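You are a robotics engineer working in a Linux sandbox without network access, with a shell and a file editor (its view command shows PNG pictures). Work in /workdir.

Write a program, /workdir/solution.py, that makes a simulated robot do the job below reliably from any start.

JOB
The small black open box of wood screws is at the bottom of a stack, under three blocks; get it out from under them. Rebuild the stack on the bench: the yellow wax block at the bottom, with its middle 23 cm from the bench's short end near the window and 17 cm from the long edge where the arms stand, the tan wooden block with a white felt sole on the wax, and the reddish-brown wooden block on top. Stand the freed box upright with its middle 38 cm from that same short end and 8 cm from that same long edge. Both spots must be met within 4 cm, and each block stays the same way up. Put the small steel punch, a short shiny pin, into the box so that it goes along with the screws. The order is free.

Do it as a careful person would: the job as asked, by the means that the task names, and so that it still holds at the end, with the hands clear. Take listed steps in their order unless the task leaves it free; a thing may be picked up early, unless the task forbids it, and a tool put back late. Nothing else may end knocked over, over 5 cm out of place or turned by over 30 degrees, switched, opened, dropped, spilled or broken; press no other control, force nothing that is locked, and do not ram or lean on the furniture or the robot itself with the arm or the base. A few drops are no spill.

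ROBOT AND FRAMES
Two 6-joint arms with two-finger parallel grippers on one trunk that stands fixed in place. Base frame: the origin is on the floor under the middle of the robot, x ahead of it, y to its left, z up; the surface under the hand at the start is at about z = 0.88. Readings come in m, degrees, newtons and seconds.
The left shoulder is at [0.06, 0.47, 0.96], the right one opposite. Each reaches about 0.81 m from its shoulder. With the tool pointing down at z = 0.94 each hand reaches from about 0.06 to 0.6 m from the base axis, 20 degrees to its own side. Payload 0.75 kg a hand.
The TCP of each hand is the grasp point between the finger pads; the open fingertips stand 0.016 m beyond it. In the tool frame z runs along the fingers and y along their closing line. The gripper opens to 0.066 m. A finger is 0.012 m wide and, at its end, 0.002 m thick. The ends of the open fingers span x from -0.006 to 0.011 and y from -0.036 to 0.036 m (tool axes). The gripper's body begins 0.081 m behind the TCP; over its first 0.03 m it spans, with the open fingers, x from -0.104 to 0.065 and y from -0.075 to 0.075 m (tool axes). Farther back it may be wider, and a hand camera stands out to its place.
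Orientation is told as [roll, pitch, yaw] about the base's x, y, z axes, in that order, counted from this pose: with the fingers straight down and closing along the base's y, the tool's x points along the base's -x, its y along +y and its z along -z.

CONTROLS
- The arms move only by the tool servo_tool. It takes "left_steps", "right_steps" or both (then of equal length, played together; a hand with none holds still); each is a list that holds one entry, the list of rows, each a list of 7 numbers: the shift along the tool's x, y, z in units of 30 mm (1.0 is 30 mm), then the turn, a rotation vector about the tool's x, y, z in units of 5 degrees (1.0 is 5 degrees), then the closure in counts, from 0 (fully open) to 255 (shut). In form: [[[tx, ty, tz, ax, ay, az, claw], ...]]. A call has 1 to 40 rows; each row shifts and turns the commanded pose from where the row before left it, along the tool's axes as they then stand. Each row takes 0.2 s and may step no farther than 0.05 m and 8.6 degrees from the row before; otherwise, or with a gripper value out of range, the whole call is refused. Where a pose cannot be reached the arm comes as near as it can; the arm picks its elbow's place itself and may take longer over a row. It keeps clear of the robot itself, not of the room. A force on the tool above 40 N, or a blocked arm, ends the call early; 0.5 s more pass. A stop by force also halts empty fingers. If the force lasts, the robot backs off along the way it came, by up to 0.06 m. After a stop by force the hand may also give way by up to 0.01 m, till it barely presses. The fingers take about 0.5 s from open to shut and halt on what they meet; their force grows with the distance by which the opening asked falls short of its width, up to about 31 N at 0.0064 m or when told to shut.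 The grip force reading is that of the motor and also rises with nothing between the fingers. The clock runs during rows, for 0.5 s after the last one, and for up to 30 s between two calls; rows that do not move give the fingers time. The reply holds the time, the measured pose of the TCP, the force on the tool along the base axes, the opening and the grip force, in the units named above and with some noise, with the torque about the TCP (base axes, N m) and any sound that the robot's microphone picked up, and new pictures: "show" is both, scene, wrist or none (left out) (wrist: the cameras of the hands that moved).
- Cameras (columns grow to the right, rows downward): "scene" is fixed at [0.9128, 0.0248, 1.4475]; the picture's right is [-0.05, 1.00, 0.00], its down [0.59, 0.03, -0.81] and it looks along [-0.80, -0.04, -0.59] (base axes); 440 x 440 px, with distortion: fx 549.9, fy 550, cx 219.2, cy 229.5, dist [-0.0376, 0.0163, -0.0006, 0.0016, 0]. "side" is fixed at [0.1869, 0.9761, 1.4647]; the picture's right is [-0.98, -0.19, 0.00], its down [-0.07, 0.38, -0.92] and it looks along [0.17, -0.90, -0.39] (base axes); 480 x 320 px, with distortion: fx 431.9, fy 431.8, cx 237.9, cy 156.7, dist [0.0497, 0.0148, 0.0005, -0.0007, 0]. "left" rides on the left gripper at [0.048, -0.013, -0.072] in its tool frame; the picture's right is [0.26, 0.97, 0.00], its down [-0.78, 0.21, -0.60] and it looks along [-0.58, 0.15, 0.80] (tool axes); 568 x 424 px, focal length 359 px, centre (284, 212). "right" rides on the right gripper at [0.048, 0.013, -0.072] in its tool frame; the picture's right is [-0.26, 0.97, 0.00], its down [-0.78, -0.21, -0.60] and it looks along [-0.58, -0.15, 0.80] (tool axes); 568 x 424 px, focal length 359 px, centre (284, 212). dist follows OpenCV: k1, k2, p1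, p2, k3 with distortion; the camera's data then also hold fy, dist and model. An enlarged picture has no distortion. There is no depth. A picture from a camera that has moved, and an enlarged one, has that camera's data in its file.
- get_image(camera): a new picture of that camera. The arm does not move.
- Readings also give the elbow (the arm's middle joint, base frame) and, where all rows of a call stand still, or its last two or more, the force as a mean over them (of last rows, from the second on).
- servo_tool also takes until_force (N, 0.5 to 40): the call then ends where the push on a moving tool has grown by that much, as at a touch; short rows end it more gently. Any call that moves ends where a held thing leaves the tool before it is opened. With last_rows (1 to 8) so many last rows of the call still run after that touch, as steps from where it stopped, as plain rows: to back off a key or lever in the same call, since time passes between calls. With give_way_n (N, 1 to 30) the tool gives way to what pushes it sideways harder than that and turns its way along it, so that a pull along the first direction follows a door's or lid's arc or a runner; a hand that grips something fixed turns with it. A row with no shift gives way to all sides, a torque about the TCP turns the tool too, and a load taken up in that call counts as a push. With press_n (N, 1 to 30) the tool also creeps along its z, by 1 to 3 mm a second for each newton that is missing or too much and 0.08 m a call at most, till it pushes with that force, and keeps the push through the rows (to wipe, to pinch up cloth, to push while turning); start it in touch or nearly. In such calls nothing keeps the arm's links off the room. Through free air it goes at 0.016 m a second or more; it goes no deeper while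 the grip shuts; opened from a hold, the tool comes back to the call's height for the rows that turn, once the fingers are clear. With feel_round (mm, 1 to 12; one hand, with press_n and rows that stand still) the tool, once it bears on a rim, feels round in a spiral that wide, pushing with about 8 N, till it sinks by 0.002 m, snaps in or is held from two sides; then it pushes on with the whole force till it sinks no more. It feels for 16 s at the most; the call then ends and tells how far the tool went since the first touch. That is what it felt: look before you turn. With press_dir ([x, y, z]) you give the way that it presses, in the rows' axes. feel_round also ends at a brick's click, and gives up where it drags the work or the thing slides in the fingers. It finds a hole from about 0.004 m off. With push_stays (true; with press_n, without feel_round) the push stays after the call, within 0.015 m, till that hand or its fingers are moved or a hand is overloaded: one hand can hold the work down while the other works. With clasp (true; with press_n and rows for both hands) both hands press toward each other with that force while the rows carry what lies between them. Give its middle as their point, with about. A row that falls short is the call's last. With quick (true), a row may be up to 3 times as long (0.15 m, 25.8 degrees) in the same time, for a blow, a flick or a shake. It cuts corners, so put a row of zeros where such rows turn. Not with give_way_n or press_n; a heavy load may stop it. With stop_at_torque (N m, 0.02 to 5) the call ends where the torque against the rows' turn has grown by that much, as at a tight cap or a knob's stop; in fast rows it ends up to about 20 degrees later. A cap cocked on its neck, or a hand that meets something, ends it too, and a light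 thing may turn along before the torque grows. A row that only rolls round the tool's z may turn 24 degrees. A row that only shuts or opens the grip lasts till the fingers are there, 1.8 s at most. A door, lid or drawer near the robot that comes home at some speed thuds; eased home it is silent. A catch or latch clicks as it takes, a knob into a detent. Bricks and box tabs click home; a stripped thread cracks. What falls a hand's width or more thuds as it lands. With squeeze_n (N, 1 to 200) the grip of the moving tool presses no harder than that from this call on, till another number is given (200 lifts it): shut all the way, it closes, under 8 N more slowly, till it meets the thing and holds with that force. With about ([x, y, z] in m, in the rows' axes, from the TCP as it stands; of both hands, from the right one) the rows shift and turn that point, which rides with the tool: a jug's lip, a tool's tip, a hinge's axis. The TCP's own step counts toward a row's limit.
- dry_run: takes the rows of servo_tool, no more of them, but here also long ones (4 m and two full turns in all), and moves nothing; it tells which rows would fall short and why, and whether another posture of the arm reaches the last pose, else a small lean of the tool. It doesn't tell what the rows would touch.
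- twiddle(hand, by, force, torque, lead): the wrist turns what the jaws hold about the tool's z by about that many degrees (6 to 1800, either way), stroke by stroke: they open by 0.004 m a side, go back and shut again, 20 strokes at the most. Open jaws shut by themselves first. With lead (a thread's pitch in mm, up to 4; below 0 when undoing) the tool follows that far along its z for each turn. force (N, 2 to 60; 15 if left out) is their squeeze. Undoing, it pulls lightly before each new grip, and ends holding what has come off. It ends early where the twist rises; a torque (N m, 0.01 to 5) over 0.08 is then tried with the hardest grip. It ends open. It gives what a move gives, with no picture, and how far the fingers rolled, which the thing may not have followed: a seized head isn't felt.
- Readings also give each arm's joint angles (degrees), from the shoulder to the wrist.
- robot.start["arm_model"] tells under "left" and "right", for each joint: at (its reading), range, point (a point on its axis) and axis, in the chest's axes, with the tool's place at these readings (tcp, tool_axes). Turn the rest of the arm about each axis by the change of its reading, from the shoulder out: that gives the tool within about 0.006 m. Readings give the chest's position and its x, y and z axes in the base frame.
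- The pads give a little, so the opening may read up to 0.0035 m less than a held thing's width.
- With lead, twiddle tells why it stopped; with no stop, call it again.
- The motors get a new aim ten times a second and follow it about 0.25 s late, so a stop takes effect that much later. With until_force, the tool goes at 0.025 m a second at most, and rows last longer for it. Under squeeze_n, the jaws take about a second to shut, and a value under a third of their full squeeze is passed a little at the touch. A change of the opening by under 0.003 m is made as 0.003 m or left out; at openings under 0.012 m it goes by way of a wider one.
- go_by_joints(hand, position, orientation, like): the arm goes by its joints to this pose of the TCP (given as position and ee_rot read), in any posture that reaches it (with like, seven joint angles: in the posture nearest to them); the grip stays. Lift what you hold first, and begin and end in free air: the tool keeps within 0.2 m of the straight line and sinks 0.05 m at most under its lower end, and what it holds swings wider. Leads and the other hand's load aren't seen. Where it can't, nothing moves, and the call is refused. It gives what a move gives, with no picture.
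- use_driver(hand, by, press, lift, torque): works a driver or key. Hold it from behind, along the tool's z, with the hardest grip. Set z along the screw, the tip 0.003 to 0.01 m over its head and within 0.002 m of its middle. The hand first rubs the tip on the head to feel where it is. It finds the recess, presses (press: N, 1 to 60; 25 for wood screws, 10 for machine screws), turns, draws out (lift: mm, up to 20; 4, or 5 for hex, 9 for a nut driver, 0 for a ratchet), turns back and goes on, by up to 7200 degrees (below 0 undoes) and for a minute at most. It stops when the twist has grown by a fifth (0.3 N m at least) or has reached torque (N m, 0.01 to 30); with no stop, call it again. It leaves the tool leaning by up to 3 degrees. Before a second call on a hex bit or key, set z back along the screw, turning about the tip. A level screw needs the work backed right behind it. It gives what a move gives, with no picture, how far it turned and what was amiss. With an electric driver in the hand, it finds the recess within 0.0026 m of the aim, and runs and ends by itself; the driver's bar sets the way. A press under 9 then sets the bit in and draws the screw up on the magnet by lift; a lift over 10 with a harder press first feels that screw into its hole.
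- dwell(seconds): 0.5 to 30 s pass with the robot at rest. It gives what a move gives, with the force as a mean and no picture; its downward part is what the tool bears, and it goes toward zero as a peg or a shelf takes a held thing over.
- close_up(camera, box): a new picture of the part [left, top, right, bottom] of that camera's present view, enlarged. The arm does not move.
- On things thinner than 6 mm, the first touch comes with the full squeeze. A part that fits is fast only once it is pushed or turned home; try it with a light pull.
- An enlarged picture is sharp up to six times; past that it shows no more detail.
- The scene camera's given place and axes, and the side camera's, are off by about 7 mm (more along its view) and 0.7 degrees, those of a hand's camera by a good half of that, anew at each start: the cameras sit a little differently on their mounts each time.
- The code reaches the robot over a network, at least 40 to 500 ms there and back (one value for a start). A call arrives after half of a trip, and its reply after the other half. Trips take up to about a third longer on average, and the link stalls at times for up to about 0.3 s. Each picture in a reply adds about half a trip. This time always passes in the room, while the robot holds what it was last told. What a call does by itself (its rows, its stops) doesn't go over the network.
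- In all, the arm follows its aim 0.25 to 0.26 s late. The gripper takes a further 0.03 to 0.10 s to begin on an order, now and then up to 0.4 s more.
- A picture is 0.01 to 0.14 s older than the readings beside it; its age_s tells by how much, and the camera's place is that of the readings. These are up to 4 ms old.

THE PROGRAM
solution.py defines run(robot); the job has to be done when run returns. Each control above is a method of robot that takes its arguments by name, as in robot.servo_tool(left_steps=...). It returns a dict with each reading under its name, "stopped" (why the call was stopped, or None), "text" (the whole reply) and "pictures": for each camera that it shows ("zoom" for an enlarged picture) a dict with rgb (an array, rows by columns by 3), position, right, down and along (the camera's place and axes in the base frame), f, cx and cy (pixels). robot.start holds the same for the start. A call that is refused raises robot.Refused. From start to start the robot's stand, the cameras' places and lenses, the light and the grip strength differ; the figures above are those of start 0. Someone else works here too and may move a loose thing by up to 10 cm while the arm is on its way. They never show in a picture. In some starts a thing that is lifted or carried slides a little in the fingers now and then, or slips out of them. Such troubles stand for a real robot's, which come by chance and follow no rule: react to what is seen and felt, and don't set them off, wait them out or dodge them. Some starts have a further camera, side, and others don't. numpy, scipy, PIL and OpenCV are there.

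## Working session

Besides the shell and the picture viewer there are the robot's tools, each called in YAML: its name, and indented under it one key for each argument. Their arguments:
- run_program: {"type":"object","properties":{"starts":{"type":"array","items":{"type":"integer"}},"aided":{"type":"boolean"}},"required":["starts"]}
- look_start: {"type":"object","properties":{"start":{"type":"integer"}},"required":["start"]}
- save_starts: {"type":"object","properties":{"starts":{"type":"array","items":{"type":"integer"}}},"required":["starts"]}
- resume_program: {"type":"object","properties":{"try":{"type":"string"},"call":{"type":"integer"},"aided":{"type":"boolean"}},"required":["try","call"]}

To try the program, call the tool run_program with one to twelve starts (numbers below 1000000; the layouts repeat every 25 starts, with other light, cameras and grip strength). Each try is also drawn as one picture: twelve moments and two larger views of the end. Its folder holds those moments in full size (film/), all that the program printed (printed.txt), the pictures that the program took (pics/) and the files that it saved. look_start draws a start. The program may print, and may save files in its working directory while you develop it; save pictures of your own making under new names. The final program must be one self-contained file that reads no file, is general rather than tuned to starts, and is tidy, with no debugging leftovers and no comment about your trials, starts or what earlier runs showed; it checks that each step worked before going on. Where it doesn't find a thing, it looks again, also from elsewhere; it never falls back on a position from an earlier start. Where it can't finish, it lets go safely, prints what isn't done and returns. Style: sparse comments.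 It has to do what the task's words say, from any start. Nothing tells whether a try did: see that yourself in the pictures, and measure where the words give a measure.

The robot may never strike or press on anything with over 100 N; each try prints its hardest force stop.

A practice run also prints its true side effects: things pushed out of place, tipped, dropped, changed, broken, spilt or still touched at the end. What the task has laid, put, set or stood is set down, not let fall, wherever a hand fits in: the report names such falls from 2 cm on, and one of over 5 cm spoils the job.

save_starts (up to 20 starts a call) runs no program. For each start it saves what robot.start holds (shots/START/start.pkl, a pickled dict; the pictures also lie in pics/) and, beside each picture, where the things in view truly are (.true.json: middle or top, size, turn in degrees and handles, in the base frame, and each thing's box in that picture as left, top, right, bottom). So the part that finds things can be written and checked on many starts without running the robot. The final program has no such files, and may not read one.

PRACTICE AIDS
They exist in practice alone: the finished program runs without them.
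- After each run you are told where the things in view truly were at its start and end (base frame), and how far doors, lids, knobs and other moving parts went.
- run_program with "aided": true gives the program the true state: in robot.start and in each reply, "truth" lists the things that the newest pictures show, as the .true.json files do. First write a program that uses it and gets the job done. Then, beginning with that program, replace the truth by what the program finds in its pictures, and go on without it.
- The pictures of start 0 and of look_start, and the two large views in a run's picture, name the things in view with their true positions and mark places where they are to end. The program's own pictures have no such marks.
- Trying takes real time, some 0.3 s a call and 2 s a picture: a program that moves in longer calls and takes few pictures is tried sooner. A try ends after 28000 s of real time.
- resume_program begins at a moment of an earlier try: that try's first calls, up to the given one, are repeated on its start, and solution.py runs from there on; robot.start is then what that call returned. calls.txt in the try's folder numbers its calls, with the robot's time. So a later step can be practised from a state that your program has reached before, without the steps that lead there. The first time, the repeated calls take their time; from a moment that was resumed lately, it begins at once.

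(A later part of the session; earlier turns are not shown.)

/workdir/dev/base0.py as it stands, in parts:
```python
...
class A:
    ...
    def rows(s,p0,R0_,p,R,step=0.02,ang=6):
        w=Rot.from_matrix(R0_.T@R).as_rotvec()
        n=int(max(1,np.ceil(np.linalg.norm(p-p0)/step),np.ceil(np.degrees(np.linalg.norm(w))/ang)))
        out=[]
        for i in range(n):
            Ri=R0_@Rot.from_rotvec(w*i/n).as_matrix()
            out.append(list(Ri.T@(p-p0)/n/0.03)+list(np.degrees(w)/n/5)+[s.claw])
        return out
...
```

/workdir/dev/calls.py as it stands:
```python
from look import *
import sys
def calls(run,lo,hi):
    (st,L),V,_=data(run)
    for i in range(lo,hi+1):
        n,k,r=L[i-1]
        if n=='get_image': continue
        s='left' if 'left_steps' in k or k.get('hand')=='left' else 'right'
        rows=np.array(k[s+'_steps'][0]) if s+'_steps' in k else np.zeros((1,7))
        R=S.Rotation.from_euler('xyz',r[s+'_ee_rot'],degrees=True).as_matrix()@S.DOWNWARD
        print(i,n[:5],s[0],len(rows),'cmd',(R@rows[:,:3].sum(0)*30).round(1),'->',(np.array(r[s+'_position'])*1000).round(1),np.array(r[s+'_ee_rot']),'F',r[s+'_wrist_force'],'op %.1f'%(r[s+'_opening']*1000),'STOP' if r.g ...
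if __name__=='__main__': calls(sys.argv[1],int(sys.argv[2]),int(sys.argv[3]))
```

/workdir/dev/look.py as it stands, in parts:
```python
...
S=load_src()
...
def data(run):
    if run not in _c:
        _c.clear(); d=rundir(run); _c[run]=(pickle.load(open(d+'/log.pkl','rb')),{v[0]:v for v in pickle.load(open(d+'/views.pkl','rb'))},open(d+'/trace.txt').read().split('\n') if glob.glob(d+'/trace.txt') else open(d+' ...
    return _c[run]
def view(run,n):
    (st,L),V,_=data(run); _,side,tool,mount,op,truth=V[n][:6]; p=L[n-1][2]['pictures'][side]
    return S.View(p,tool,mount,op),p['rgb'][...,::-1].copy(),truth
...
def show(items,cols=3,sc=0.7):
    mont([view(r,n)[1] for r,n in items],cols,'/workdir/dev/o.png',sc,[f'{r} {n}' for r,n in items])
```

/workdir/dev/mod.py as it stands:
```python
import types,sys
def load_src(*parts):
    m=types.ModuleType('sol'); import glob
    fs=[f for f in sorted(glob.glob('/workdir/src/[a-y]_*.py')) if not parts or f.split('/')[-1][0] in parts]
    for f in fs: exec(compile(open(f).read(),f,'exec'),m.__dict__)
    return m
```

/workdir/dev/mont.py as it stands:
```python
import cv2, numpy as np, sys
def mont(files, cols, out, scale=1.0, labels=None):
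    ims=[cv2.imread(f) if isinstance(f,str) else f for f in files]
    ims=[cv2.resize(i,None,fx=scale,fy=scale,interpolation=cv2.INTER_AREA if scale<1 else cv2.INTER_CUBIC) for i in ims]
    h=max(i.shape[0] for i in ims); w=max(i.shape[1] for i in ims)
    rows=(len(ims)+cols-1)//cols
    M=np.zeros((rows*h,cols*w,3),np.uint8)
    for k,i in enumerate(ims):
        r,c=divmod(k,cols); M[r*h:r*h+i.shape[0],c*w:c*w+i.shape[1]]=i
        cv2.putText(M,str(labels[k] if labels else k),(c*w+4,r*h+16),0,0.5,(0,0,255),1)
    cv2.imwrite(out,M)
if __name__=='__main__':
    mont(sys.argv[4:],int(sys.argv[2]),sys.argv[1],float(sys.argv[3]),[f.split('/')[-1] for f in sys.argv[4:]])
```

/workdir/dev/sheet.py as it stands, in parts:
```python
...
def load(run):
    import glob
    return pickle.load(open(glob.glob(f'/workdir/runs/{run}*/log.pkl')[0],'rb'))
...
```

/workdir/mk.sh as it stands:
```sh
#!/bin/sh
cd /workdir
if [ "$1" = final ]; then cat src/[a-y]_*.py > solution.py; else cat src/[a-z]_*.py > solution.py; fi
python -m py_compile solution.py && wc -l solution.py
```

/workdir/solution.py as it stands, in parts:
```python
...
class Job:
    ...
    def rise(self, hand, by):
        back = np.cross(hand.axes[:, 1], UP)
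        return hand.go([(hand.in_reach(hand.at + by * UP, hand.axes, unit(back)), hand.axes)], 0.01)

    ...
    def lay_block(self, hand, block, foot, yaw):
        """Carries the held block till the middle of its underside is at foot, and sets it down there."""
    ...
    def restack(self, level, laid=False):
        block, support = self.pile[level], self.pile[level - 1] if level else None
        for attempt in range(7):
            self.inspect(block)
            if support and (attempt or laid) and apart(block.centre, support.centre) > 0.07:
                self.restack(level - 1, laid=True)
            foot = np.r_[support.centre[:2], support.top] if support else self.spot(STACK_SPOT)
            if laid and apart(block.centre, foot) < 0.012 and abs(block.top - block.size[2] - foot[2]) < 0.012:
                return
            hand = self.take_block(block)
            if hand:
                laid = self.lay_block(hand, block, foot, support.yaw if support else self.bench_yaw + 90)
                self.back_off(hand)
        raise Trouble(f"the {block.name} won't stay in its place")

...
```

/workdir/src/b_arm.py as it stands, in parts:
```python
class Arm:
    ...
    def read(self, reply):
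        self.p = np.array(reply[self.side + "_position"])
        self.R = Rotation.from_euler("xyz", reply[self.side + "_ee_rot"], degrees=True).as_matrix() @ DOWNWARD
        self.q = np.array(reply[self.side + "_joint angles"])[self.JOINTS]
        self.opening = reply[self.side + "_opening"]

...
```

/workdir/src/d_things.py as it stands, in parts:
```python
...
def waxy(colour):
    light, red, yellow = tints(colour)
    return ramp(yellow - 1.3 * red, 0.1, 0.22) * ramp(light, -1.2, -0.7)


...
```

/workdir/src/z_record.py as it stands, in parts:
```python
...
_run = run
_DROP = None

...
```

```bash
cd /workdir/dev; python - <<'EOF'
from look import *
ims=[];lab=[]
for r,n in (('019_start0',54),('019_start2',62),('019_start3',80)):
    v,im,t=view(r,n); ims.append(im); lab.append(f'{r} {n}')
    k='waxing block' if '0' in r[-1] else 'cherry block'; print(t[k])
for r in ('019_start0','019_start2','019_start3'):
    (st,L),V,_=data(r); im=L[-1][2]['pictures']['scene']['rgb'][...,::-1]
    t=[t for t in L[-1][2]['truth'] if t['name']=='box of wood screws'][0]; b=t['box']; cx,cy=int((b[0]+b[2])/2),int((b[1]+b[3])/2)
    ims.append(cv2.resize(im[cy-75:cy+45,cx-70:cx+90],(568,424),interpolation=cv2.INTER_CUBIC)); lab.append(r)
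mont(ims,3,'o.png',0.75,lab)
EOF
sed -n '/^2[2-9] /p;/^[34][0-9] /p' ../runs/019_start4/trace.txt | cut -c1-140; sed -n '1,5p' ../runs/019_start5/trace.txt | cut -c1-140
```

```text
{'name': 'waxing block', 'centre': [0.487, -0.07, 0.92], 'size': [0.08, 0.056, 0.024], 'yaw': 97.0, 'tilt': 90, 'foot_top_z': [0.88, 0.96]}
{'name': 'cherry block', 'centre': [0.392, -0.09, 0.916], 'size': [0.085, 0.045, 0.017], 'yaw': -51.0, 'tilt': 44, 'foot_top_z': [0.88, 0.952]}
{'name': 'cherry block', 'centre': [0.449, -0.033, 0.915], 'size': [0.085, 0.045, 0.017], 'yaw': 90.0, 'tilt': 136, 'foot_top_z': [0.88, 0.951]}
22   track wax block r ok (435 25 986) yaw 89 q 0.80 (0.75, 1.0) tw [-0.5 -4.3  0.1] err (5 -5 1) -1 tilt 0
24   track wax block r ok (435 25 986) yaw 89 q 0.83 (0.77, 1.0) tw [-1.1 -4.3  0.2] err (5 -5 1) -1 tilt 0
24   align wax block True h=0.000 at (435 20 996) lean 40
25   grasp wax block True 47.3 at (435 19 996)
27   dropped at (401 -90 930) open 0.8
31   track wax block r ok (402 -69 896) yaw 90 q 0.78 (0.85, 1.0) tw [-1.6 -4.4  0.2] err (5 -3 4) -2 tilt 0
33   track wax block r ok (402 -70 895) yaw 89 q 0.84 (0.8, 1.0) tw [-1.5 -4.8  0.2] err (5 -4 3) -3 tilt 0
33   align wax block True h=0.032 at (402 -73 937) lean 35
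35   track wax block r ok (403 -70 895) yaw 89 q 0.84 (0.72, 1.0) tw [-1.6 -3.8  0.2] err (6 -4 3) -3 tilt 0
37   track wax block r ok (403 -70 894) yaw 89 q 0.87 (0.72, 1.0) tw [-1.7 -3.4  0.2] err (6 -4 2) -3 tilt 0
37   align wax block True h=0.000 at (403 -74 903) lean 35
38   grasp wax block True 47.3 at (403 -74 903)
40   track wax block r ok (392 -106 907) yaw 90 q 0.68 (0.69, 0.77) tw [-1.7 -3.4  0.2] tilt 0 err (5 -2 3) -3 tilt 1
45   touch_down  True (1 2 3) open 47.3
49   track wax block r ok (392 -104 896) yaw 90 q 0.85 (0.86, 1.0) tw [-1.6 -3.9  0.2] err (4 -2 4) -3 tilt 0
49 t=88 > restack 
3   track wax block r FAIL (477 -14 995) yaw 84 q 0.32 None tw [0. 0. 0.] err (-3 6 10) -6 tilt 0
3   track wax block r FAIL (479 -13 985) yaw 84 q 0.32 None tw [0. 0. 0.] err (-1 7 0) -6 tilt 0
3   track wax block r FAIL (473 -14 995) yaw 72 q 0.32 None tw [0. 0. 0.] err (-7 6 10) -18 tilt 0
3   scan wax block False 0.32 None
3   track tan block r FAIL (424 35 971) yaw 174 q 0.45 (0.33, 1.0) tw [0. 0. 0.] err (-56 55 10) -6 tilt 0Traceback (most recent call last):
  File "<stdin>", line 8, in <module>
KeyError: 'box'
```

View /workdir/dev/o.png

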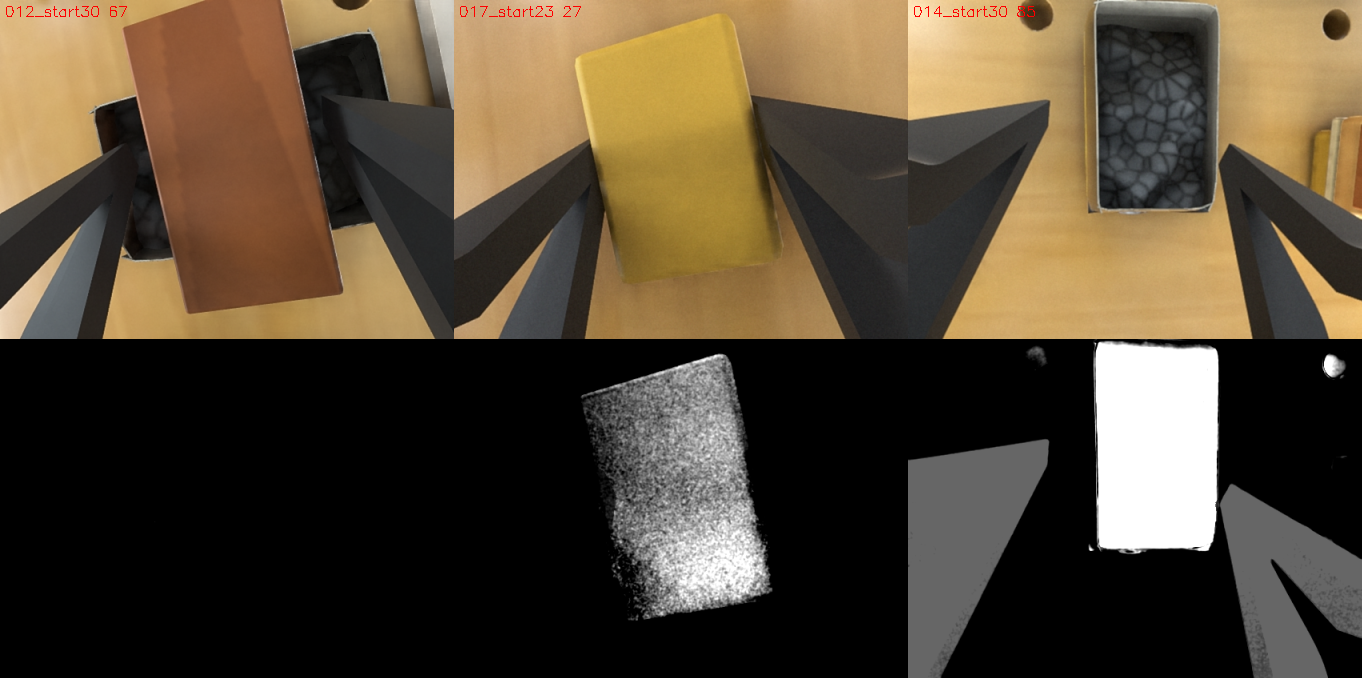

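```bash
cd /workdir/dev; python - <<'EOF'
from look import *
ims=[];lab=[]
for r,n in (('019_start0',54),('019_start2',62),('019_start3',80),('019_start5',3)):
    v,im,t=view(r,n); ims.append(im); lab.append(f'{r} {n}')
for r in ('019_start0','019_start2','019_start3'):
    (st,L),V,_=data(r); p=L[-1][2]['pictures']['scene']; im=p['rgb'][...,::-1]
    c=np.array([t for t in L[-1][2]['truth'] if t['name']=='box of wood screws'][0]['centre'])+[0,-0.06,0]-p['position']
    cx,cy=int(p['cx']+p['f']*(c@p['right'])/(c@p['along'])),int(p['cy']+p['f']*(c@p['down'])/(c@p['along']))
    ims.append(cv2.resize(im[max(cy-75,0):cy+75,max(cx-100,0):cx+100],(568,424),interpolation=cv2.INTER_CUBIC)); lab.append(r)
v,im,t=view('019_start5',3); ims.append(cv2.cvtColor(np.uint8(255*S.waxy(v.colour)),cv2.COLOR_GRAY2BGR)); lab.append('waxy')
mont(ims,4,'o.png',0.62,lab)
EOF
sed -n '/^3[3-9] /p;/^4[0-9] /p' ../runs/019_start5/trace.txt | cut -c1-140 | head -4
```

```text
33   dropped at (473 -61 1015) open 0.0
37   track wax block r ok (480 -24 995) yaw 89 q 0.68 (0.76, 1.0) tw [-0.3  2.3 -0. ] err (0 -2 10) -1 tilt 0
42   track wax block r ok (478 -16 985) yaw 89 q 0.85 (0.79, 1.0) tw [ 0.7  1.8 -0. ] err (-2 6 0) -1 tilt 0
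44   track wax block r ok (478 -16 984) yaw 89 q 0.85 (0.8, 1.0) tw [ 0.1  2.5 -0. ] err (-2 6 -1) -1 tilt 0
```

View /workdir/dev/o.png

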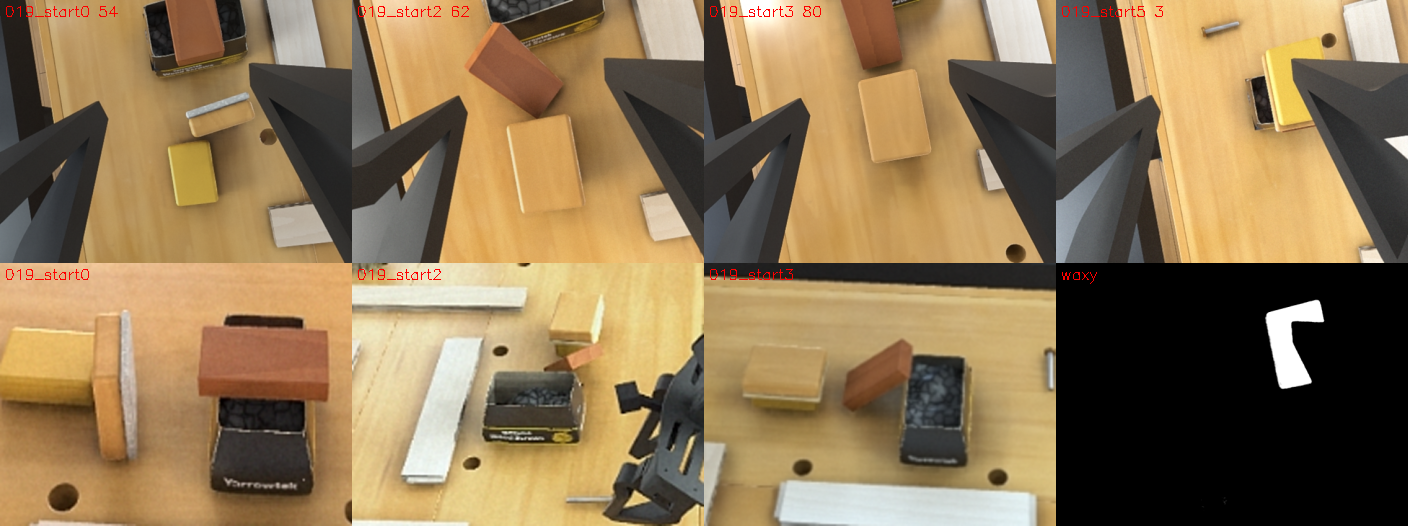

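```bash
cd /workdir/dev; python - <<'EOF'
import pickle,glob,numpy as np,collections
n=0; tot=collections.Counter()
for d in sorted(glob.glob('/workdir/runs/*/log.pkl')):
    run=d.split('/')[-2]
    if run[:3] in('016','019'): continue
    try: st,L=pickle.load(open(d,'rb'))
    except Exception as e: continue
    n+=1; last={'left':0.066,'right':0.066}; t0={}
    for i,e in enumerate(L,1):
        name,k,r=e[:3]
        if 'refused' in r: continue
        for s in last:
            if s+'_opening' not in r: continue
            o=r[s+'_opening']; rows=k.get(s+'_steps'); 
            if 'squeeze_n' in k and rows and o>0.0015: t0[s]=(r['time'],np.array(r[s+'_position'])); tot[round(o,2)]+=1
            if rows and rows[0][-1][6]==255 and 'squeeze_n' not in k and (o<last[s]-0.0015) or (r.get('stopped') and 'force' not in r['stopped'] and rows):
                print(run,i,s,'open %.1f->%.1f'%(last[s]*1000,o*1000),'rows',len(rows[0]),'dt %.1f'%(r['time']-t0.get(s,(0,))[0]),'moved',((np.array(r[s+'_position'])-t0.get(s,(0,0))[1])*1000).round(0),(r.get('stopped') or '')[:90])
            last[s]=o
print(n,tot)
EOF
```

```text
Traceback (most recent call last):
  File "<stdin>", line 10, in <module>
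KeyError: slice(None, 3, None)
```

```bash
cd /workdir/dev; cat > slips.py <<'EOF'
import pickle,glob,numpy as np,collections,sys
n=0; tot=collections.Counter()
for d in sorted(glob.glob('/workdir/runs/*/log.pkl')):
    run=d.split('/')[-2]
    if run[:3]<sys.argv[1] or 'inject' in open(d.replace('log.pkl','printed.txt')).read(): continue
    try:
        st,L=pickle.load(open(d,'rb')); L[0][:3]
    except Exception as e: continue
    n+=1; last={'left':0.066,'right':0.066}; t0={}
    for i,e in enumerate(L,1):
        name,k,r=e[:3]
        if 'refused' in r: continue
        for s in last:
            if s+'_opening' not in r: continue
            o=r[s+'_opening']; rows=k.get(s+'_steps'); 
            if 'squeeze_n' in k and rows and o>0.0015: t0[s]=(r['time'],np.array(r[s+'_position'])); tot[round(o,2)]+=1
            if rows and rows[0][-1][6]==255 and 'squeeze_n' not in k and (o<last[s]-0.0015) or (r.get('stopped') and 'force' not in r['stopped'] and rows):
                print(run,i,s,'open %.1f->%.1f'%(last[s]*1000,o*1000),'rows',len(rows[0]),'dt %.1f'%(r['time']-t0.get(s,(0,))[0]),'moved',((np.array(r[s+'_position'])-t0.get(s,(0,0))[1])*1000).round(0),(r.get('stopped') or '')[:70])
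            last[s]=o
print(n,tot)
EOF
python slips.py 003
```

```text
005_start1 132 left open 2.8->0.0 rows 12 dt 6.3 moved [-45.  -2.  30.] stopped in row 4 (left hand): the held thing left the tool; the comman
006_start6 111 left open 4.7->0.0 rows 8 dt 6.4 moved [ -49. -112.   74.] stopped in row 8 (left hand): the held thing left the tool; the comman
011_start24 103 left open 2.7->0.0 rows 2 dt 4.0 moved [ 2. -1. 30.] stopped in row 2 (left hand): the held thing left the tool; the comman
49 Counter({0.0: 83, 0.05: 48, 0.06: 47, 0.04: 47, 0.01: 9})
```

```bash
cd /workdir; ./mk.sh; sed -i 's/^_DROP = None/_DROP = (["wax", "tan", "red"], (0.15, 0.95), 0)/' solution.py; python - <<'EOF'
s=open('/workdir/solution.py').read()
a="""                laid = self.lay_block("""
s=s.replace(a,"""                if attempt:
                    self.rise(hand, 0.04)
"""+a)
open('/workdir/solution.py','w').write(s)
EOF
```

```text
1328 solution.py
```

run_program:
  starts: [4]
  aided: true

```text
start 4: the program ran to its end; ended at 310 s after 163 calls; force stops 0; side effects: wax block was dropped, not set down; beeswax block was let fall 6 cm into its place; picture: runs/020_start4/film.png
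truly, at the start (base frame, m): beeswax block middle [0.43, 0.03, 0.985], turned -90.0 degrees; assembly end top [0.575, 0.295, 0.88], turned -90.0 degrees; waxing block middle [0.43, 0.03, 0.961], turned -90.0 degrees; cherry block middle [0.43, 0.03, 0.94], turned -90.0 degrees; box of wood screws middle [0.43, 0.03, 0.906], turned 0.0 degrees; centre punch middle [0.354, 0.15, 0.885], turned -90.0 degrees; near stile middle [0.54, 0.008, 0.885], turned 180.0 degrees; back panel insert middle [0.605, 0.415, 0.9], turned -1.0 degrees; back panel insert middle [0.621, 0.403, 0.903], turned 2.0 degrees
truly, at the end (base frame, m): beeswax block middle [0.386, -0.101, 0.892], turned -87.0 degrees; assembly end top [0.575, 0.295, 0.88], turned -90.0 degrees; waxing block middle [0.386, -0.098, 0.916], turned -87.0 degrees; cherry block middle [0.387, -0.097, 0.936], turned -87.0 degrees; box of wood screws middle [0.3, 0.049, 0.906], turned 0.0 degrees; centre punch middle [0.301, 0.047, 0.888], turned -91.0 degrees; back panel insert middle [0.605, 0.415, 0.9], turned -1.0 degrees; drying sticker middle [0.535, 0.515, 0.889], turned -90.0 degrees; back panel insert middle [0.621, 0.403, 0.903], turned 2.0 degrees; near stile middle [0.54, 0.008, 0.885], turned 180.0 degrees
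inject wax 0.75
calls 162 t=309 fails at ; 20   dropped at (398 -87 930) open 0.8
wax (-9 14) tan (0 3 24) red (1 1 20) box (-5 14) punch (1 -2 -18)
```

```bash
cd /workdir; ./mk.sh; df -h /workdir | tail -1
```

```text
1328 solution.py
/dev/vda        252G  4.0G   78G   5% /
```

run_program:
  starts: [35,36,37,38,39,40,41,42,43,44,45,46]
  aided: true

```text
start 35: the program ran to its end; ended at 332 s after 167 calls; force stops 0; side effects: none; picture: runs/021_start35/film.png
truly, at the start (base frame, m): beeswax block middle [0.43, 0.03, 0.985], turned -90.0 degrees; assembly end top [0.575, 0.295, 0.88], turned -90.0 degrees; waxing block middle [0.43, 0.03, 0.961], turned -90.0 degrees; cherry block middle [0.43, 0.03, 0.94], turned -90.0 degrees; box of wood screws middle [0.43, 0.03, 0.906], turned 0.0 degrees; centre punch middle [0.354, 0.15, 0.885], turned -90.0 degrees; near stile middle [0.54, 0.008, 0.885], turned 180.0 degrees
truly, at the end (base frame, m): beeswax block middle [0.389, -0.103, 0.892], turned -88.0 degrees; waxing block middle [0.389, -0.1, 0.916], turned -88.0 degrees; cherry block middle [0.39, -0.098, 0.936], turned -88.0 degrees; box of wood screws middle [0.296, 0.041, 0.906], turned 0.0 degrees; centre punch middle [0.293, 0.039, 0.888], turned -91.0 degrees; back panel insert middle [0.605, 0.415, 0.9], turned -1.0 degrees; back panel insert middle [0.621, 0.403, 0.903], turned 2.0 degrees; near stile middle [0.54, 0.008, 0.885], turned 180.0 degrees
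calls 166 t=331 fails at ; 
wax (-6 12) tan (0 3 24) red (1 2 20) box (-9 6) punch (-3 -2 -18)

start 36: the program ran to its end; ended at 279 s after 153 calls; force stops 0; side effects: none; picture: runs/021_start36/film.png
truly, at the start (base frame, m): beeswax block middle [0.48, -0.02, 0.985], turned -90.0 degrees; assembly end top [0.625, 0.245, 0.88], turned -90.0 degrees; waxing block middle [0.48, -0.02, 0.961], turned -90.0 degrees; cherry block middle [0.48, -0.02, 0.94], turned -90.0 degrees; box of wood screws middle [0.48, -0.02, 0.906], turned 0.0 degrees; centre punch middle [0.404, 0.1, 0.885], turned -90.0 degrees; near stile middle [0.59, -0.042, 0.885], turned 180.0 degrees
truly, at the end (base frame, m): beeswax block middle [0.444, -0.167, 0.892], turned -89.0 degrees; assembly end top [0.625, 0.245, 0.88], turned -90.0 degrees; waxing block middle [0.446, -0.165, 0.916], turned -90.0 degrees; cherry block middle [0.449, -0.163, 0.936], turned -89.0 degrees; box of wood screws middle [0.354, -0.019, 0.906], turned 0.0 degrees; centre punch middle [0.357, -0.017, 0.888], turned -91.0 degrees; drying sticker middle [0.585, 0.465, 0.889], turned -90.0 degrees; back panel insert middle [0.655, 0.365, 0.9], turned -1.0 degrees; near stile middle [0.59, -0.042, 0.885], turned 180.0 degrees; back panel insert middle [0.671, 0.353, 0.903], turned 2.0 degrees
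calls 152 t=279 fails at ; 
wax (-1 -2) tan (2 2 24) red (3 2 20) box (-1 -4) punch (3 2 -18)

start 37: the program ran to its end; ended at 236 s after 144 calls; force stops 0; side effects: none; picture: runs/021_start37/film.png
truly, at the start (base frame, m): beeswax block middle [0.43, 0.03, 0.985], turned -90.0 degrees; assembly end top [0.575, 0.295, 0.88], turned -90.0 degrees; waxing block middle [0.43, 0.03, 0.961], turned -90.0 degrees; cherry block middle [0.43, 0.03, 0.94], turned -90.0 degrees; box of wood screws middle [0.43, 0.03, 0.906], turned 0.0 degrees; centre punch middle [0.354, 0.15, 0.885], turned -90.0 degrees; near stile middle [0.54, 0.008, 0.885], turned 180.0 degrees; back panel insert middle [0.605, 0.415, 0.9], turned -1.0 degrees; back panel insert middle [0.621, 0.403, 0.903], turned 2.0 degrees
truly, at the end (base frame, m): beeswax block middle [0.39, -0.115, 0.892], turned -86.0 degrees; assembly end top [0.575, 0.295, 0.88], turned -90.0 degrees; waxing block middle [0.392, -0.113, 0.916], turned -86.0 degrees; cherry block middle [0.395, -0.112, 0.936], turned -86.0 degrees; box of wood screws middle [0.298, 0.022, 0.906], turned -1.0 degrees; centre punch middle [0.296, 0.021, 0.888], turned -93.0 degrees; back panel insert middle [0.605, 0.415, 0.9], turned -1.0 degrees; drying sticker middle [0.535, 0.515, 0.889], turned -90.0 degrees; back panel insert middle [0.621, 0.403, 0.903], turned 2.0 degrees; near stile middle [0.54, 0.008, 0.885], turned 180.0 degrees
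calls 143 t=235 fails at ; 
wax (-5 0) tan (2 2 24) red (3 1 20) box (-7 -13) punch (-2 -1 -18)

start 38: the program ran to its end; ended at 177 s after 72 calls; force stops 0; side effects: wax block tipped; picture: runs/021_start38/film.png
truly, at the start (base frame, m): beeswax block middle [0.43, -0.02, 0.985], turned -90.0 degrees; assembly end top [0.575, 0.245, 0.88], turned -90.0 degrees; waxing block middle [0.43, -0.02, 0.961], turned -90.0 degrees; cherry block middle [0.43, -0.02, 0.94], turned -90.0 degrees; box of wood screws middle [0.43, -0.02, 0.906], turned 0.0 degrees; centre punch middle [0.354, 0.1, 0.885], turned -90.0 degrees; near stile middle [0.54, -0.042, 0.885], turned 180.0 degrees
truly, at the end (base frame, m): beeswax block middle [0.396, -0.155, 0.915], turned -90.0 degrees; assembly end top [0.575, 0.245, 0.88], turned -90.0 degrees; waxing block middle [0.43, -0.02, 0.961], turned -90.0 degrees; cherry block middle [0.43, -0.02, 0.94], turned -90.0 degrees; box of wood screws middle [0.43, -0.02, 0.906], turned 0.0 degrees; centre punch middle [0.354, 0.1, 0.885], turned -90.0 degrees; drying sticker middle [0.535, 0.465, 0.889], turned -90.0 degrees; back panel insert middle [0.605, 0.365, 0.9], turned -1.0 degrees; back panel insert middle [0.621, 0.353, 0.903], turned 2.0 degrees; near stile middle [0.54, -0.042, 0.885], turned 180.0 degrees
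Not done: rebuild the stack, free the box and put the punch into it (the wax block can't be found).
calls 71 t=176 fails at 26,37,39,39,39,41,41,41,43,43,43,45,45,45,47,47,47,49,49,49,51,51,51,53,53,53,55,55,55,60,60,60,62,62,62,64,64,64,66,66,66,68,68,68,70,70,70; 37 t=70 > search wax block
wax (1 10) tan (34 135 46) red (0 0 -21) box (125 -5) punch (-76 120 -21)

start 39: the program ran to its end; ended at 346 s after 182 calls; force stops 0; side effects: none; picture: runs/021_start39/film.png
truly, at the start (base frame, m): beeswax block middle [0.43, 0.03, 0.985], turned -90.0 degrees; assembly end top [0.575, 0.295, 0.88], turned -90.0 degrees; waxing block middle [0.43, 0.03, 0.961], turned -90.0 degrees; cherry block middle [0.43, 0.03, 0.94], turned -90.0 degrees; box of wood screws middle [0.43, 0.03, 0.906], turned 0.0 degrees; centre punch middle [0.354, 0.15, 0.885], turned -90.0 degrees; near stile middle [0.54, 0.008, 0.885], turned 180.0 degrees
truly, at the end (base frame, m): beeswax block middle [0.395, -0.114, 0.892], turned -93.0 degrees; assembly end top [0.575, 0.295, 0.88], turned -90.0 degrees; waxing block middle [0.397, -0.11, 0.916], turned -93.0 degrees; cherry block middle [0.396, -0.109, 0.936], turned -93.0 degrees; box of wood screws middle [0.304, 0.043, 0.906], turned -1.0 degrees; centre punch middle [0.352, 0.084, 0.885], turned -109.0 degrees; back panel insert middle [0.605, 0.415, 0.9], turned -1.0 degrees; drying sticker middle [0.535, 0.515, 0.889], turned -90.0 degrees; back panel insert middle [0.621, 0.403, 0.903], turned 2.0 degrees; near stile middle [0.54, 0.008, 0.885], turned 180.0 degrees
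calls 181 t=346 fails at ; !![136 t=241.4] stopped in row 11 (left hand): the held thing left
wax (0 1) tan (2 4 24) red (-1 1 20) box (-1 8) punch (48 41 -21)

start 40: the program ran to its end; ended at 281 s after 157 calls; force stops 0; side effects: none; picture: runs/021_start40/film.png
truly, at the start (base frame, m): beeswax block middle [0.48, -0.02, 0.985], turned -90.0 degrees; assembly end top [0.625, 0.245, 0.88], turned -90.0 degrees; waxing block middle [0.48, -0.02, 0.961], turned -90.0 degrees; cherry block middle [0.48, -0.02, 0.94], turned -90.0 degrees; box of wood screws middle [0.48, -0.02, 0.906], turned 0.0 degrees; centre punch middle [0.404, 0.1, 0.885], turned -90.0 degrees; near stile middle [0.59, -0.042, 0.885], turned 180.0 degrees
truly, at the end (base frame, m): beeswax block middle [0.439, -0.158, 0.892], turned -85.0 degrees; assembly end top [0.625, 0.245, 0.88], turned -90.0 degrees; waxing block middle [0.445, -0.156, 0.916], turned -85.0 degrees; cherry block middle [0.446, -0.155, 0.936], turned -85.0 degrees; box of wood screws middle [0.35, -0.01, 0.906], turned 1.0 degrees; centre punch middle [0.348, -0.012, 0.888], turned -89.0 degrees; drying sticker middle [0.585, 0.465, 0.889], turned -90.0 degrees; back panel insert middle [0.655, 0.365, 0.9], turned -1.0 degrees; near stile middle [0.59, -0.042, 0.885], turned 180.0 degrees; back panel insert middle [0.671, 0.353, 0.903], turned 2.0 degrees
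calls 156 t=280 fails at ; 
wax (-6 7) tan (6 2 24) red (1 1 20) box (-5 5) punch (-2 -2 -18)

start 41: the program ran to its end; ended at 278 s after 168 calls; force stops 0; side effects: none; picture: runs/021_start41/film.png
truly, at the start (base frame, m): beeswax block middle [0.43, 0.03, 0.985], turned -90.0 degrees; assembly end top [0.575, 0.295, 0.88], turned -90.0 degrees; waxing block middle [0.43, 0.03, 0.961], turned -90.0 degrees; cherry block middle [0.43, 0.03, 0.94], turned -90.0 degrees; box of wood screws middle [0.43, 0.03, 0.906], turned 0.0 degrees; centre punch middle [0.354, 0.15, 0.885], turned -90.0 degrees; near stile middle [0.54, 0.008, 0.885], turned 180.0 degrees; back panel insert middle [0.605, 0.415, 0.9], turned -1.0 degrees; back panel insert middle [0.621, 0.403, 0.903], turned 2.0 degrees
truly, at the end (base frame, m): beeswax block middle [0.395, -0.116, 0.892], turned -90.0 degrees; assembly end top [0.575, 0.295, 0.88], turned -90.0 degrees; waxing block middle [0.396, -0.115, 0.916], turned -90.0 degrees; cherry block middle [0.398, -0.114, 0.936], turned -91.0 degrees; box of wood screws middle [0.306, 0.024, 0.906], turned 0.0 degrees; centre punch middle [0.304, 0.021, 0.888], turned -92.0 degrees; back panel insert middle [0.605, 0.415, 0.9], turned -1.0 degrees; drying sticker middle [0.535, 0.515, 0.889], turned -90.0 degrees; back panel insert middle [0.621, 0.403, 0.903], turned 2.0 degrees; near stile middle [0.54, 0.008, 0.885], turned 180.0 degrees
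calls 167 t=278 fails at ; 
wax (0 -1) tan (1 1 24) red (2 1 20) box (1 -11) punch (-2 -3 -18)

start 42: the program ran to its end; ended at 258 s after 151 calls; force stops 0; side effects: none; picture: runs/021_start42/film.png
truly, at the start (base frame, m): beeswax block middle [0.43, -0.02, 0.985], turned -90.0 degrees; assembly end top [0.575, 0.245, 0.88], turned -90.0 degrees; waxing block middle [0.43, -0.02, 0.961], turned -90.0 degrees; cherry block middle [0.43, -0.02, 0.94], turned -90.0 degrees; box of wood screws middle [0.43, -0.02, 0.906], turned 0.0 degrees; centre punch middle [0.354, 0.1, 0.885], turned -90.0 degrees; near stile middle [0.54, -0.043, 0.885], turned 180.0 degrees
truly, at the end (base frame, m): beeswax block middle [0.393, -0.16, 0.892], turned -86.0 degrees; waxing block middle [0.394, -0.158, 0.916], turned -86.0 degrees; cherry block middle [0.395, -0.157, 0.936], turned -86.0 degrees; box of wood screws middle [0.303, -0.018, 0.906], turned 1.0 degrees; centre punch middle [0.304, -0.02, 0.888], turned -87.0 degrees; back panel insert middle [0.605, 0.365, 0.9], turned -1.0 degrees; back panel insert middle [0.621, 0.353, 0.903], turned 2.0 degrees; near stile middle [0.54, -0.043, 0.885], turned 180.0 degrees
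calls 150 t=258 fails at ; 
wax (-2 5) tan (1 2 24) red (1 1 20) box (-2 -3) punch (1 -2 -18)

start 43: the program ran to its end; ended at 231 s after 147 calls; force stops 0; side effects: none; picture: runs/021_start43/film.png
truly, at the start (base frame, m): beeswax block middle [0.43, 0.03, 0.985], turned -90.0 degrees; assembly end top [0.575, 0.295, 0.88], turned -90.0 degrees; waxing block middle [0.43, 0.03, 0.961], turned -90.0 degrees; cherry block middle [0.43, 0.03, 0.94], turned -90.0 degrees; box of wood screws middle [0.43, 0.03, 0.906], turned 0.0 degrees; centre punch middle [0.354, 0.15, 0.885], turned -90.0 degrees; near stile middle [0.54, 0.008, 0.885], turned 180.0 degrees
truly, at the end (base frame, m): beeswax block middle [0.398, -0.123, 0.892], turned -91.0 degrees; waxing block middle [0.399, -0.12, 0.916], turned -91.0 degrees; cherry block middle [0.402, -0.119, 0.936], turned -91.0 degrees; box of wood screws middle [0.303, 0.019, 0.906], turned 0.0 degrees; centre punch middle [0.302, 0.015, 0.888], turned -88.0 degrees; near stile middle [0.54, 0.008, 0.885], turned 180.0 degrees
calls 146 t=231 fails at 89; 
wax (3 -8) tan (1 3 24) red (3 1 20) box (-2 -16) punch (-1 -4 -18)

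start 44: the program ran to its end; ended at 298 s after 157 calls; force stops 0; side effects: none; picture: runs/021_start44/film.png
truly, at the start (base frame, m): beeswax block middle [0.43, -0.02, 0.985], turned -90.0 degrees; assembly end top [0.575, 0.245, 0.88], turned -90.0 degrees; waxing block middle [0.43, -0.02, 0.961], turned -90.0 degrees; cherry block middle [0.43, -0.02, 0.94], turned -90.0 degrees; box of wood screws middle [0.43, -0.02, 0.906], turned 0.0 degrees; centre punch middle [0.354, 0.1, 0.885], turned -90.0 degrees; near stile middle [0.54, -0.042, 0.885], turned 180.0 degrees
truly, at the end (base frame, m): beeswax block middle [0.396, -0.164, 0.892], turned -91.0 degrees; assembly end top [0.575, 0.245, 0.88], turned -90.0 degrees; waxing block middle [0.396, -0.161, 0.916], turned -92.0 degrees; cherry block middle [0.397, -0.159, 0.936], turned -91.0 degrees; box of wood screws middle [0.297, -0.017, 0.906], turned 1.0 degrees; centre punch middle [0.295, -0.022, 0.888], turned -89.0 degrees; drying sticker middle [0.535, 0.465, 0.889], turned -90.0 degrees; back panel insert middle [0.605, 0.365, 0.9], turned -1.0 degrees; back panel insert middle [0.621, 0.353, 0.903], turned 2.0 degrees; near stile middle [0.54, -0.042, 0.885], turned 180.0 degrees
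calls 156 t=297 fails at ; 
wax (1 1) tan (0 3 24) red (1 2 20) box (-8 -2) punch (-2 -5 -18)

start 45: the program ran to its end; ended at 252 s after 150 calls; force stops 0; side effects: none; picture: runs/021_start45/film.png
truly, at the start (base frame, m): beeswax block middle [0.43, -0.02, 0.985], turned -90.0 degrees; assembly end top [0.575, 0.245, 0.88], turned -90.0 degrees; waxing block middle [0.43, -0.02, 0.961], turned -90.0 degrees; cherry block middle [0.43, -0.02, 0.94], turned -90.0 degrees; box of wood screws middle [0.43, -0.02, 0.906], turned 0.0 degrees; centre punch middle [0.354, 0.1, 0.885], turned -90.0 degrees; near stile middle [0.54, -0.042, 0.885], turned 180.0 degrees
truly, at the end (base frame, m): beeswax block middle [0.394, -0.16, 0.892], turned -90.0 degrees; assembly end top [0.575, 0.245, 0.88], turned -90.0 degrees; waxing block middle [0.396, -0.157, 0.916], turned -91.0 degrees; cherry block middle [0.399, -0.155, 0.936], turned -91.0 degrees; box of wood screws middle [0.296, -0.009, 0.906], turned 3.0 degrees; centre punch middle [0.294, -0.008, 0.888], turned -87.0 degrees; drying sticker middle [0.535, 0.465, 0.889], turned -90.0 degrees; back panel insert middle [0.605, 0.365, 0.9], turned -1.0 degrees; back panel insert middle [0.621, 0.353, 0.903], turned 2.0 degrees; near stile middle [0.54, -0.042, 0.885], turned 180.0 degrees
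calls 149 t=252 fails at ; 
wax (-1 5) tan (2 3 24) red (3 2 20) box (-9 6) punch (-2 1 -18)

start 46: the program ran to its end; ended at 338 s after 188 calls; force stops 3, the hardest at 40 N; side effects: none; picture: runs/021_start46/film.png
truly, at the start (base frame, m): beeswax block middle [0.48, -0.02, 0.985], turned -90.0 degrees; assembly end top [0.625, 0.245, 0.88], turned -90.0 degrees; waxing block middle [0.48, -0.02, 0.961], turned -90.0 degrees; cherry block middle [0.48, -0.02, 0.94], turned -90.0 degrees; box of wood screws middle [0.48, -0.02, 0.906], turned 0.0 degrees; centre punch middle [0.404, 0.1, 0.885], turned -90.0 degrees; near stile middle [0.59, -0.043, 0.885], turned 180.0 degrees
truly, at the end (base frame, m): beeswax block middle [0.434, -0.15, 0.892], turned -86.0 degrees; assembly end top [0.625, 0.245, 0.88], turned -90.0 degrees; waxing block middle [0.437, -0.149, 0.916], turned -86.0 degrees; cherry block middle [0.438, -0.15, 0.936], turned -86.0 degrees; box of wood screws middle [0.342, 0.006, 0.906], turned 2.0 degrees; centre punch middle [0.342, 0.002, 0.888], turned -88.0 degrees; drying sticker middle [0.585, 0.465, 0.889], turned -90.0 degrees; near stile middle [0.59, -0.043, 0.885], turned 180.0 degrees; back panel insert middle [0.671, 0.353, 0.903], turned 2.0 degrees
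calls 187 t=338 fails at ; !![105 t=184.3] stopped in row 2 (right hand): the force on the too; !![106 t=186.2] stopped in row 7 (right hand): the force on the too; !![107 t=188.8] stopped in row 11 (right hand): the force on the to
wax (-11 15) tan (3 1 24) red (1 -1 20) box (-13 21) punch (0 -4 -18)
```

```bash
cd /workdir/dev; sed -n '/^2[0-9] /p;/^3[0-7] /p' ../runs/021_start38/trace.txt | cut -c1-150; python calls.py 021_start38 22 36; echo; sed -n '/^12[5-9] /p;/^1[3-8][0-9] /p' ../runs/021_start39/trace.txt | cut -c1-120; python calls.py 021_start39 133 140; python - <<'EOF'
from look import *
V=data('021_start39')[1]; ns=[n for n in V if n>136][:4]
show([('021_start38',26),('021_start38',37)]+[('021_start39',n) for n in ns],3,0.75)
EOF
```

```text
20   track wax block r ok (429 -19 981) yaw 90 q 0.80 (0.74, 1.0) tw [ 0.7  0.4 -0. ] err (-1 1 -4) -0 tilt 0
20   align wax block True h=0.000 at (429 -22 994) lean 35
21   grasp wax block True 47.4 at (428 -21 993)
26   track wax block r FAIL (394 -171 909) yaw 90 q 0.19 (0.0, 0.78) tw [ 0.7  0.4 -0. ] tilt 0 err (-3 -16 -6) 20 tilt 90
33   touch_down  False (2 3 -10) open 47.7
37   track wax block r FAIL (394 -168 882) yaw 90 q 0.23 (0.01, 1.0) tw [ 0.7  0.4 -0. ] err (-2 -13 -33) -0 tilt 90
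37 t=70 > search wax block
22 servo r 18 cmd [ -37.9 -148.8  -65.8] -> [ 399.2 -168.4  943.9] [  3.   37.5 -90.1] F [11.8, 3.6, 16.3] op 47.7 
23 servo r 4 cmd [ -6.6  -1.7 -20.6] -> [ 399.3 -171.7  941. ] [  3.1  36.4 -89.9] F [5.5, -3.7, 24.5] op 48.0 
24 servo r 4 cmd [ -4.3  -0.3 -11.7] -> [ 395.3 -173.1  924.3] [  1.5  35.1 -90. ] F [8.5, 0.6, 19.6] op 47.7 
25 servo r 2 cmd [-1.3 -0.1 -3. ] -> [ 393.8 -173.2  920.2] [  0.9  34.7 -90.1] F [9.7, -0.1, 19.5] op 47.7 
27 servo r 3 cmd [ 0.2  1.6 -9. ] -> [ 393.7 -172.2  915.1] [  1.4  35.4 -90.1] F [9.0, -2.7, 26.5] op 47.7 
28 servo r 3 cmd [-0.  -1.1 -4.8] -> [ 393.3 -171.8  910.8] [  1.4  35.1 -89.9] F [6.7, -3.7, 24.7] op 47.7 
29 servo r 3 cmd [ 0.7  0.5 -3.1] -> [ 393.4 -171.3  908.1] [  1.6  35.5 -89.8] F [7.5, -2.6, 26.2] op 47.7 
30 servo r 3 cmd [-0.8 -0.2 -4.8] -> [ 393.4 -171.   905.3] [  1.3  35.3 -90.2] F [3.3, -3.7, 24.1] op 47.7 
31 servo r 4 cmd [ 1.9 -0.9 -3.1] -> [ 393.6 -170.7  901.4] [  1.6  35.5 -89.8] F [7.7, 1.3, 27.2] op 47.7 
32 servo r 4 cmd [-0.1 -1.  -4.8] -> [ 393.2 -171.   896.9] [  1.4  35.5 -89.9] F [7.5, 1.3, 27.2] op 47.7 
33 servo r 3 cmd [-1.3  1.6 -3.9] -> [ 393.2 -170.7  893.1] [  1.4  35.4 -89.8] F [7.2, -1.0, 26.4] op 47.7 
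34 servo r 3 cmd [0. 0. 0.] -> [ 397.4 -172.6  893. ] [  1.1  35.5 -91.5] F [4.6, -1.6, 24.9] op 63.3 
35 servo r 10 cmd [ 21.8   4.7 117.1] -> [ 398.7 -170.7  962.3] [  0.9  35.7 -91.1] F [-1.1, -0.3, -10.4] op 65.4 
36 servo r 4 cmd [ -5.1 -18.6  -8.5] -> [ 396.3 -186.8  960.6] [  1.4  36.7 -89.2] F [14.6, 8.8, -2.8] op 65.4 

125   track punch l ok (358 144 885) yaw 0 q 0.80 tw [-1.9 -0.6 -0. ] err (4 -6 0) 0 tilt 86
127   track punch l ok (355 145 885) yaw -3 q 0.74 tw [-1.9 -0.6 -0. ] err (1 -5 0) -3 tilt 86
127   align punch True h=0.030 at (358 144 928) lean 12
134   touch_down  True (-0 -1 -1) open 22.1
135   grasp punch True 4.7 at (355 144 896)
139 t=247 > search punch
141   scan punch False 0.11
143   scan punch False 0.12
146   scan punch False 0.07
149   scan punch False 0.12
151   scan punch False 0.18
154   scan punch False 0.09
157   scan punch False 0.10
159   scan punch False 0.08
162   scan punch False 0.03
164   scan punch False 0.08
166   scan punch False 0.05
168   scan punch False 0.09
170   scan punch False 0.05
172   scan punch False 0.07
174   scan punch False 0.09
174 t=323 > stand_box 
177   track box l ok (308 36 904) yaw -2 q 0.84 (0.71, 1.0) tw [-2.2 -0.5  0. ] err (4 -7 -2) -1 tilt 0
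177 t=332 > restack 
180   track reddish-brown block r ok (397 -110 936) yaw -91 q 0.79 (0.71, 1.0) tw [ 1.3 -3.5  0. ] err (1 -1 -0) 2 tilt 
180 t=341 > clear_hands 
133 servo l 3 cmd [ 0.7  0.6 -4. ] -> [358.7 150.7 896.3] [ -1.3  11.9 176.6] F [0.1, -3.2, 22.3] op 22.9 
134 servo l 2 cmd [ 0.7 -0.6  9.3] -> [358.5 151.1 896.3] [ -1.4  11.8 176.5] F [-4.0, 4.8, 5.6] op 22.1 
135 servo l 3 cmd [0. 0. 0.] -> [358.6 151.5 896.2] [ -1.6  11.8 176.5] F [0.0, -2.8, 10.4] op 4.7 
136 servo l 15 cmd [ -40.3 -112.2   74.8] -> [326.2  72.2 961. ] [ -2.2   5.4 177.4] F [3.7, -4.8, 2.1] op 0.0 STOP
137 servo l 3 cmd [0. 0. 0.] -> [326.6  72.5 960.9] [ -2.3   5.6 177.4] F [1.5, -3.5, 1.8] op 12.0 
138 servo l 8 cmd [ 1.5 -1.4 76.2] -> [ 326.1   73.2 1040.2] [ -1.6   6.1 177.8] F [-11.3, 17.8, -10.1] op 12.0 
139 servo l 3 cmd [0. 0. 0.] -> [ 326.3   72.8 1039.2] [ -1.5   6.1 177.7] F [6.8, -12.1, 6.6] op 65.8 
140 servo l 8 cmd [ 5.3 -1.8 21.5] -> [ 341.7   67.5 1050.3] [ -1.   32.7 169.4] F [8.7, -18.6, 5.8] op 65.8 
```

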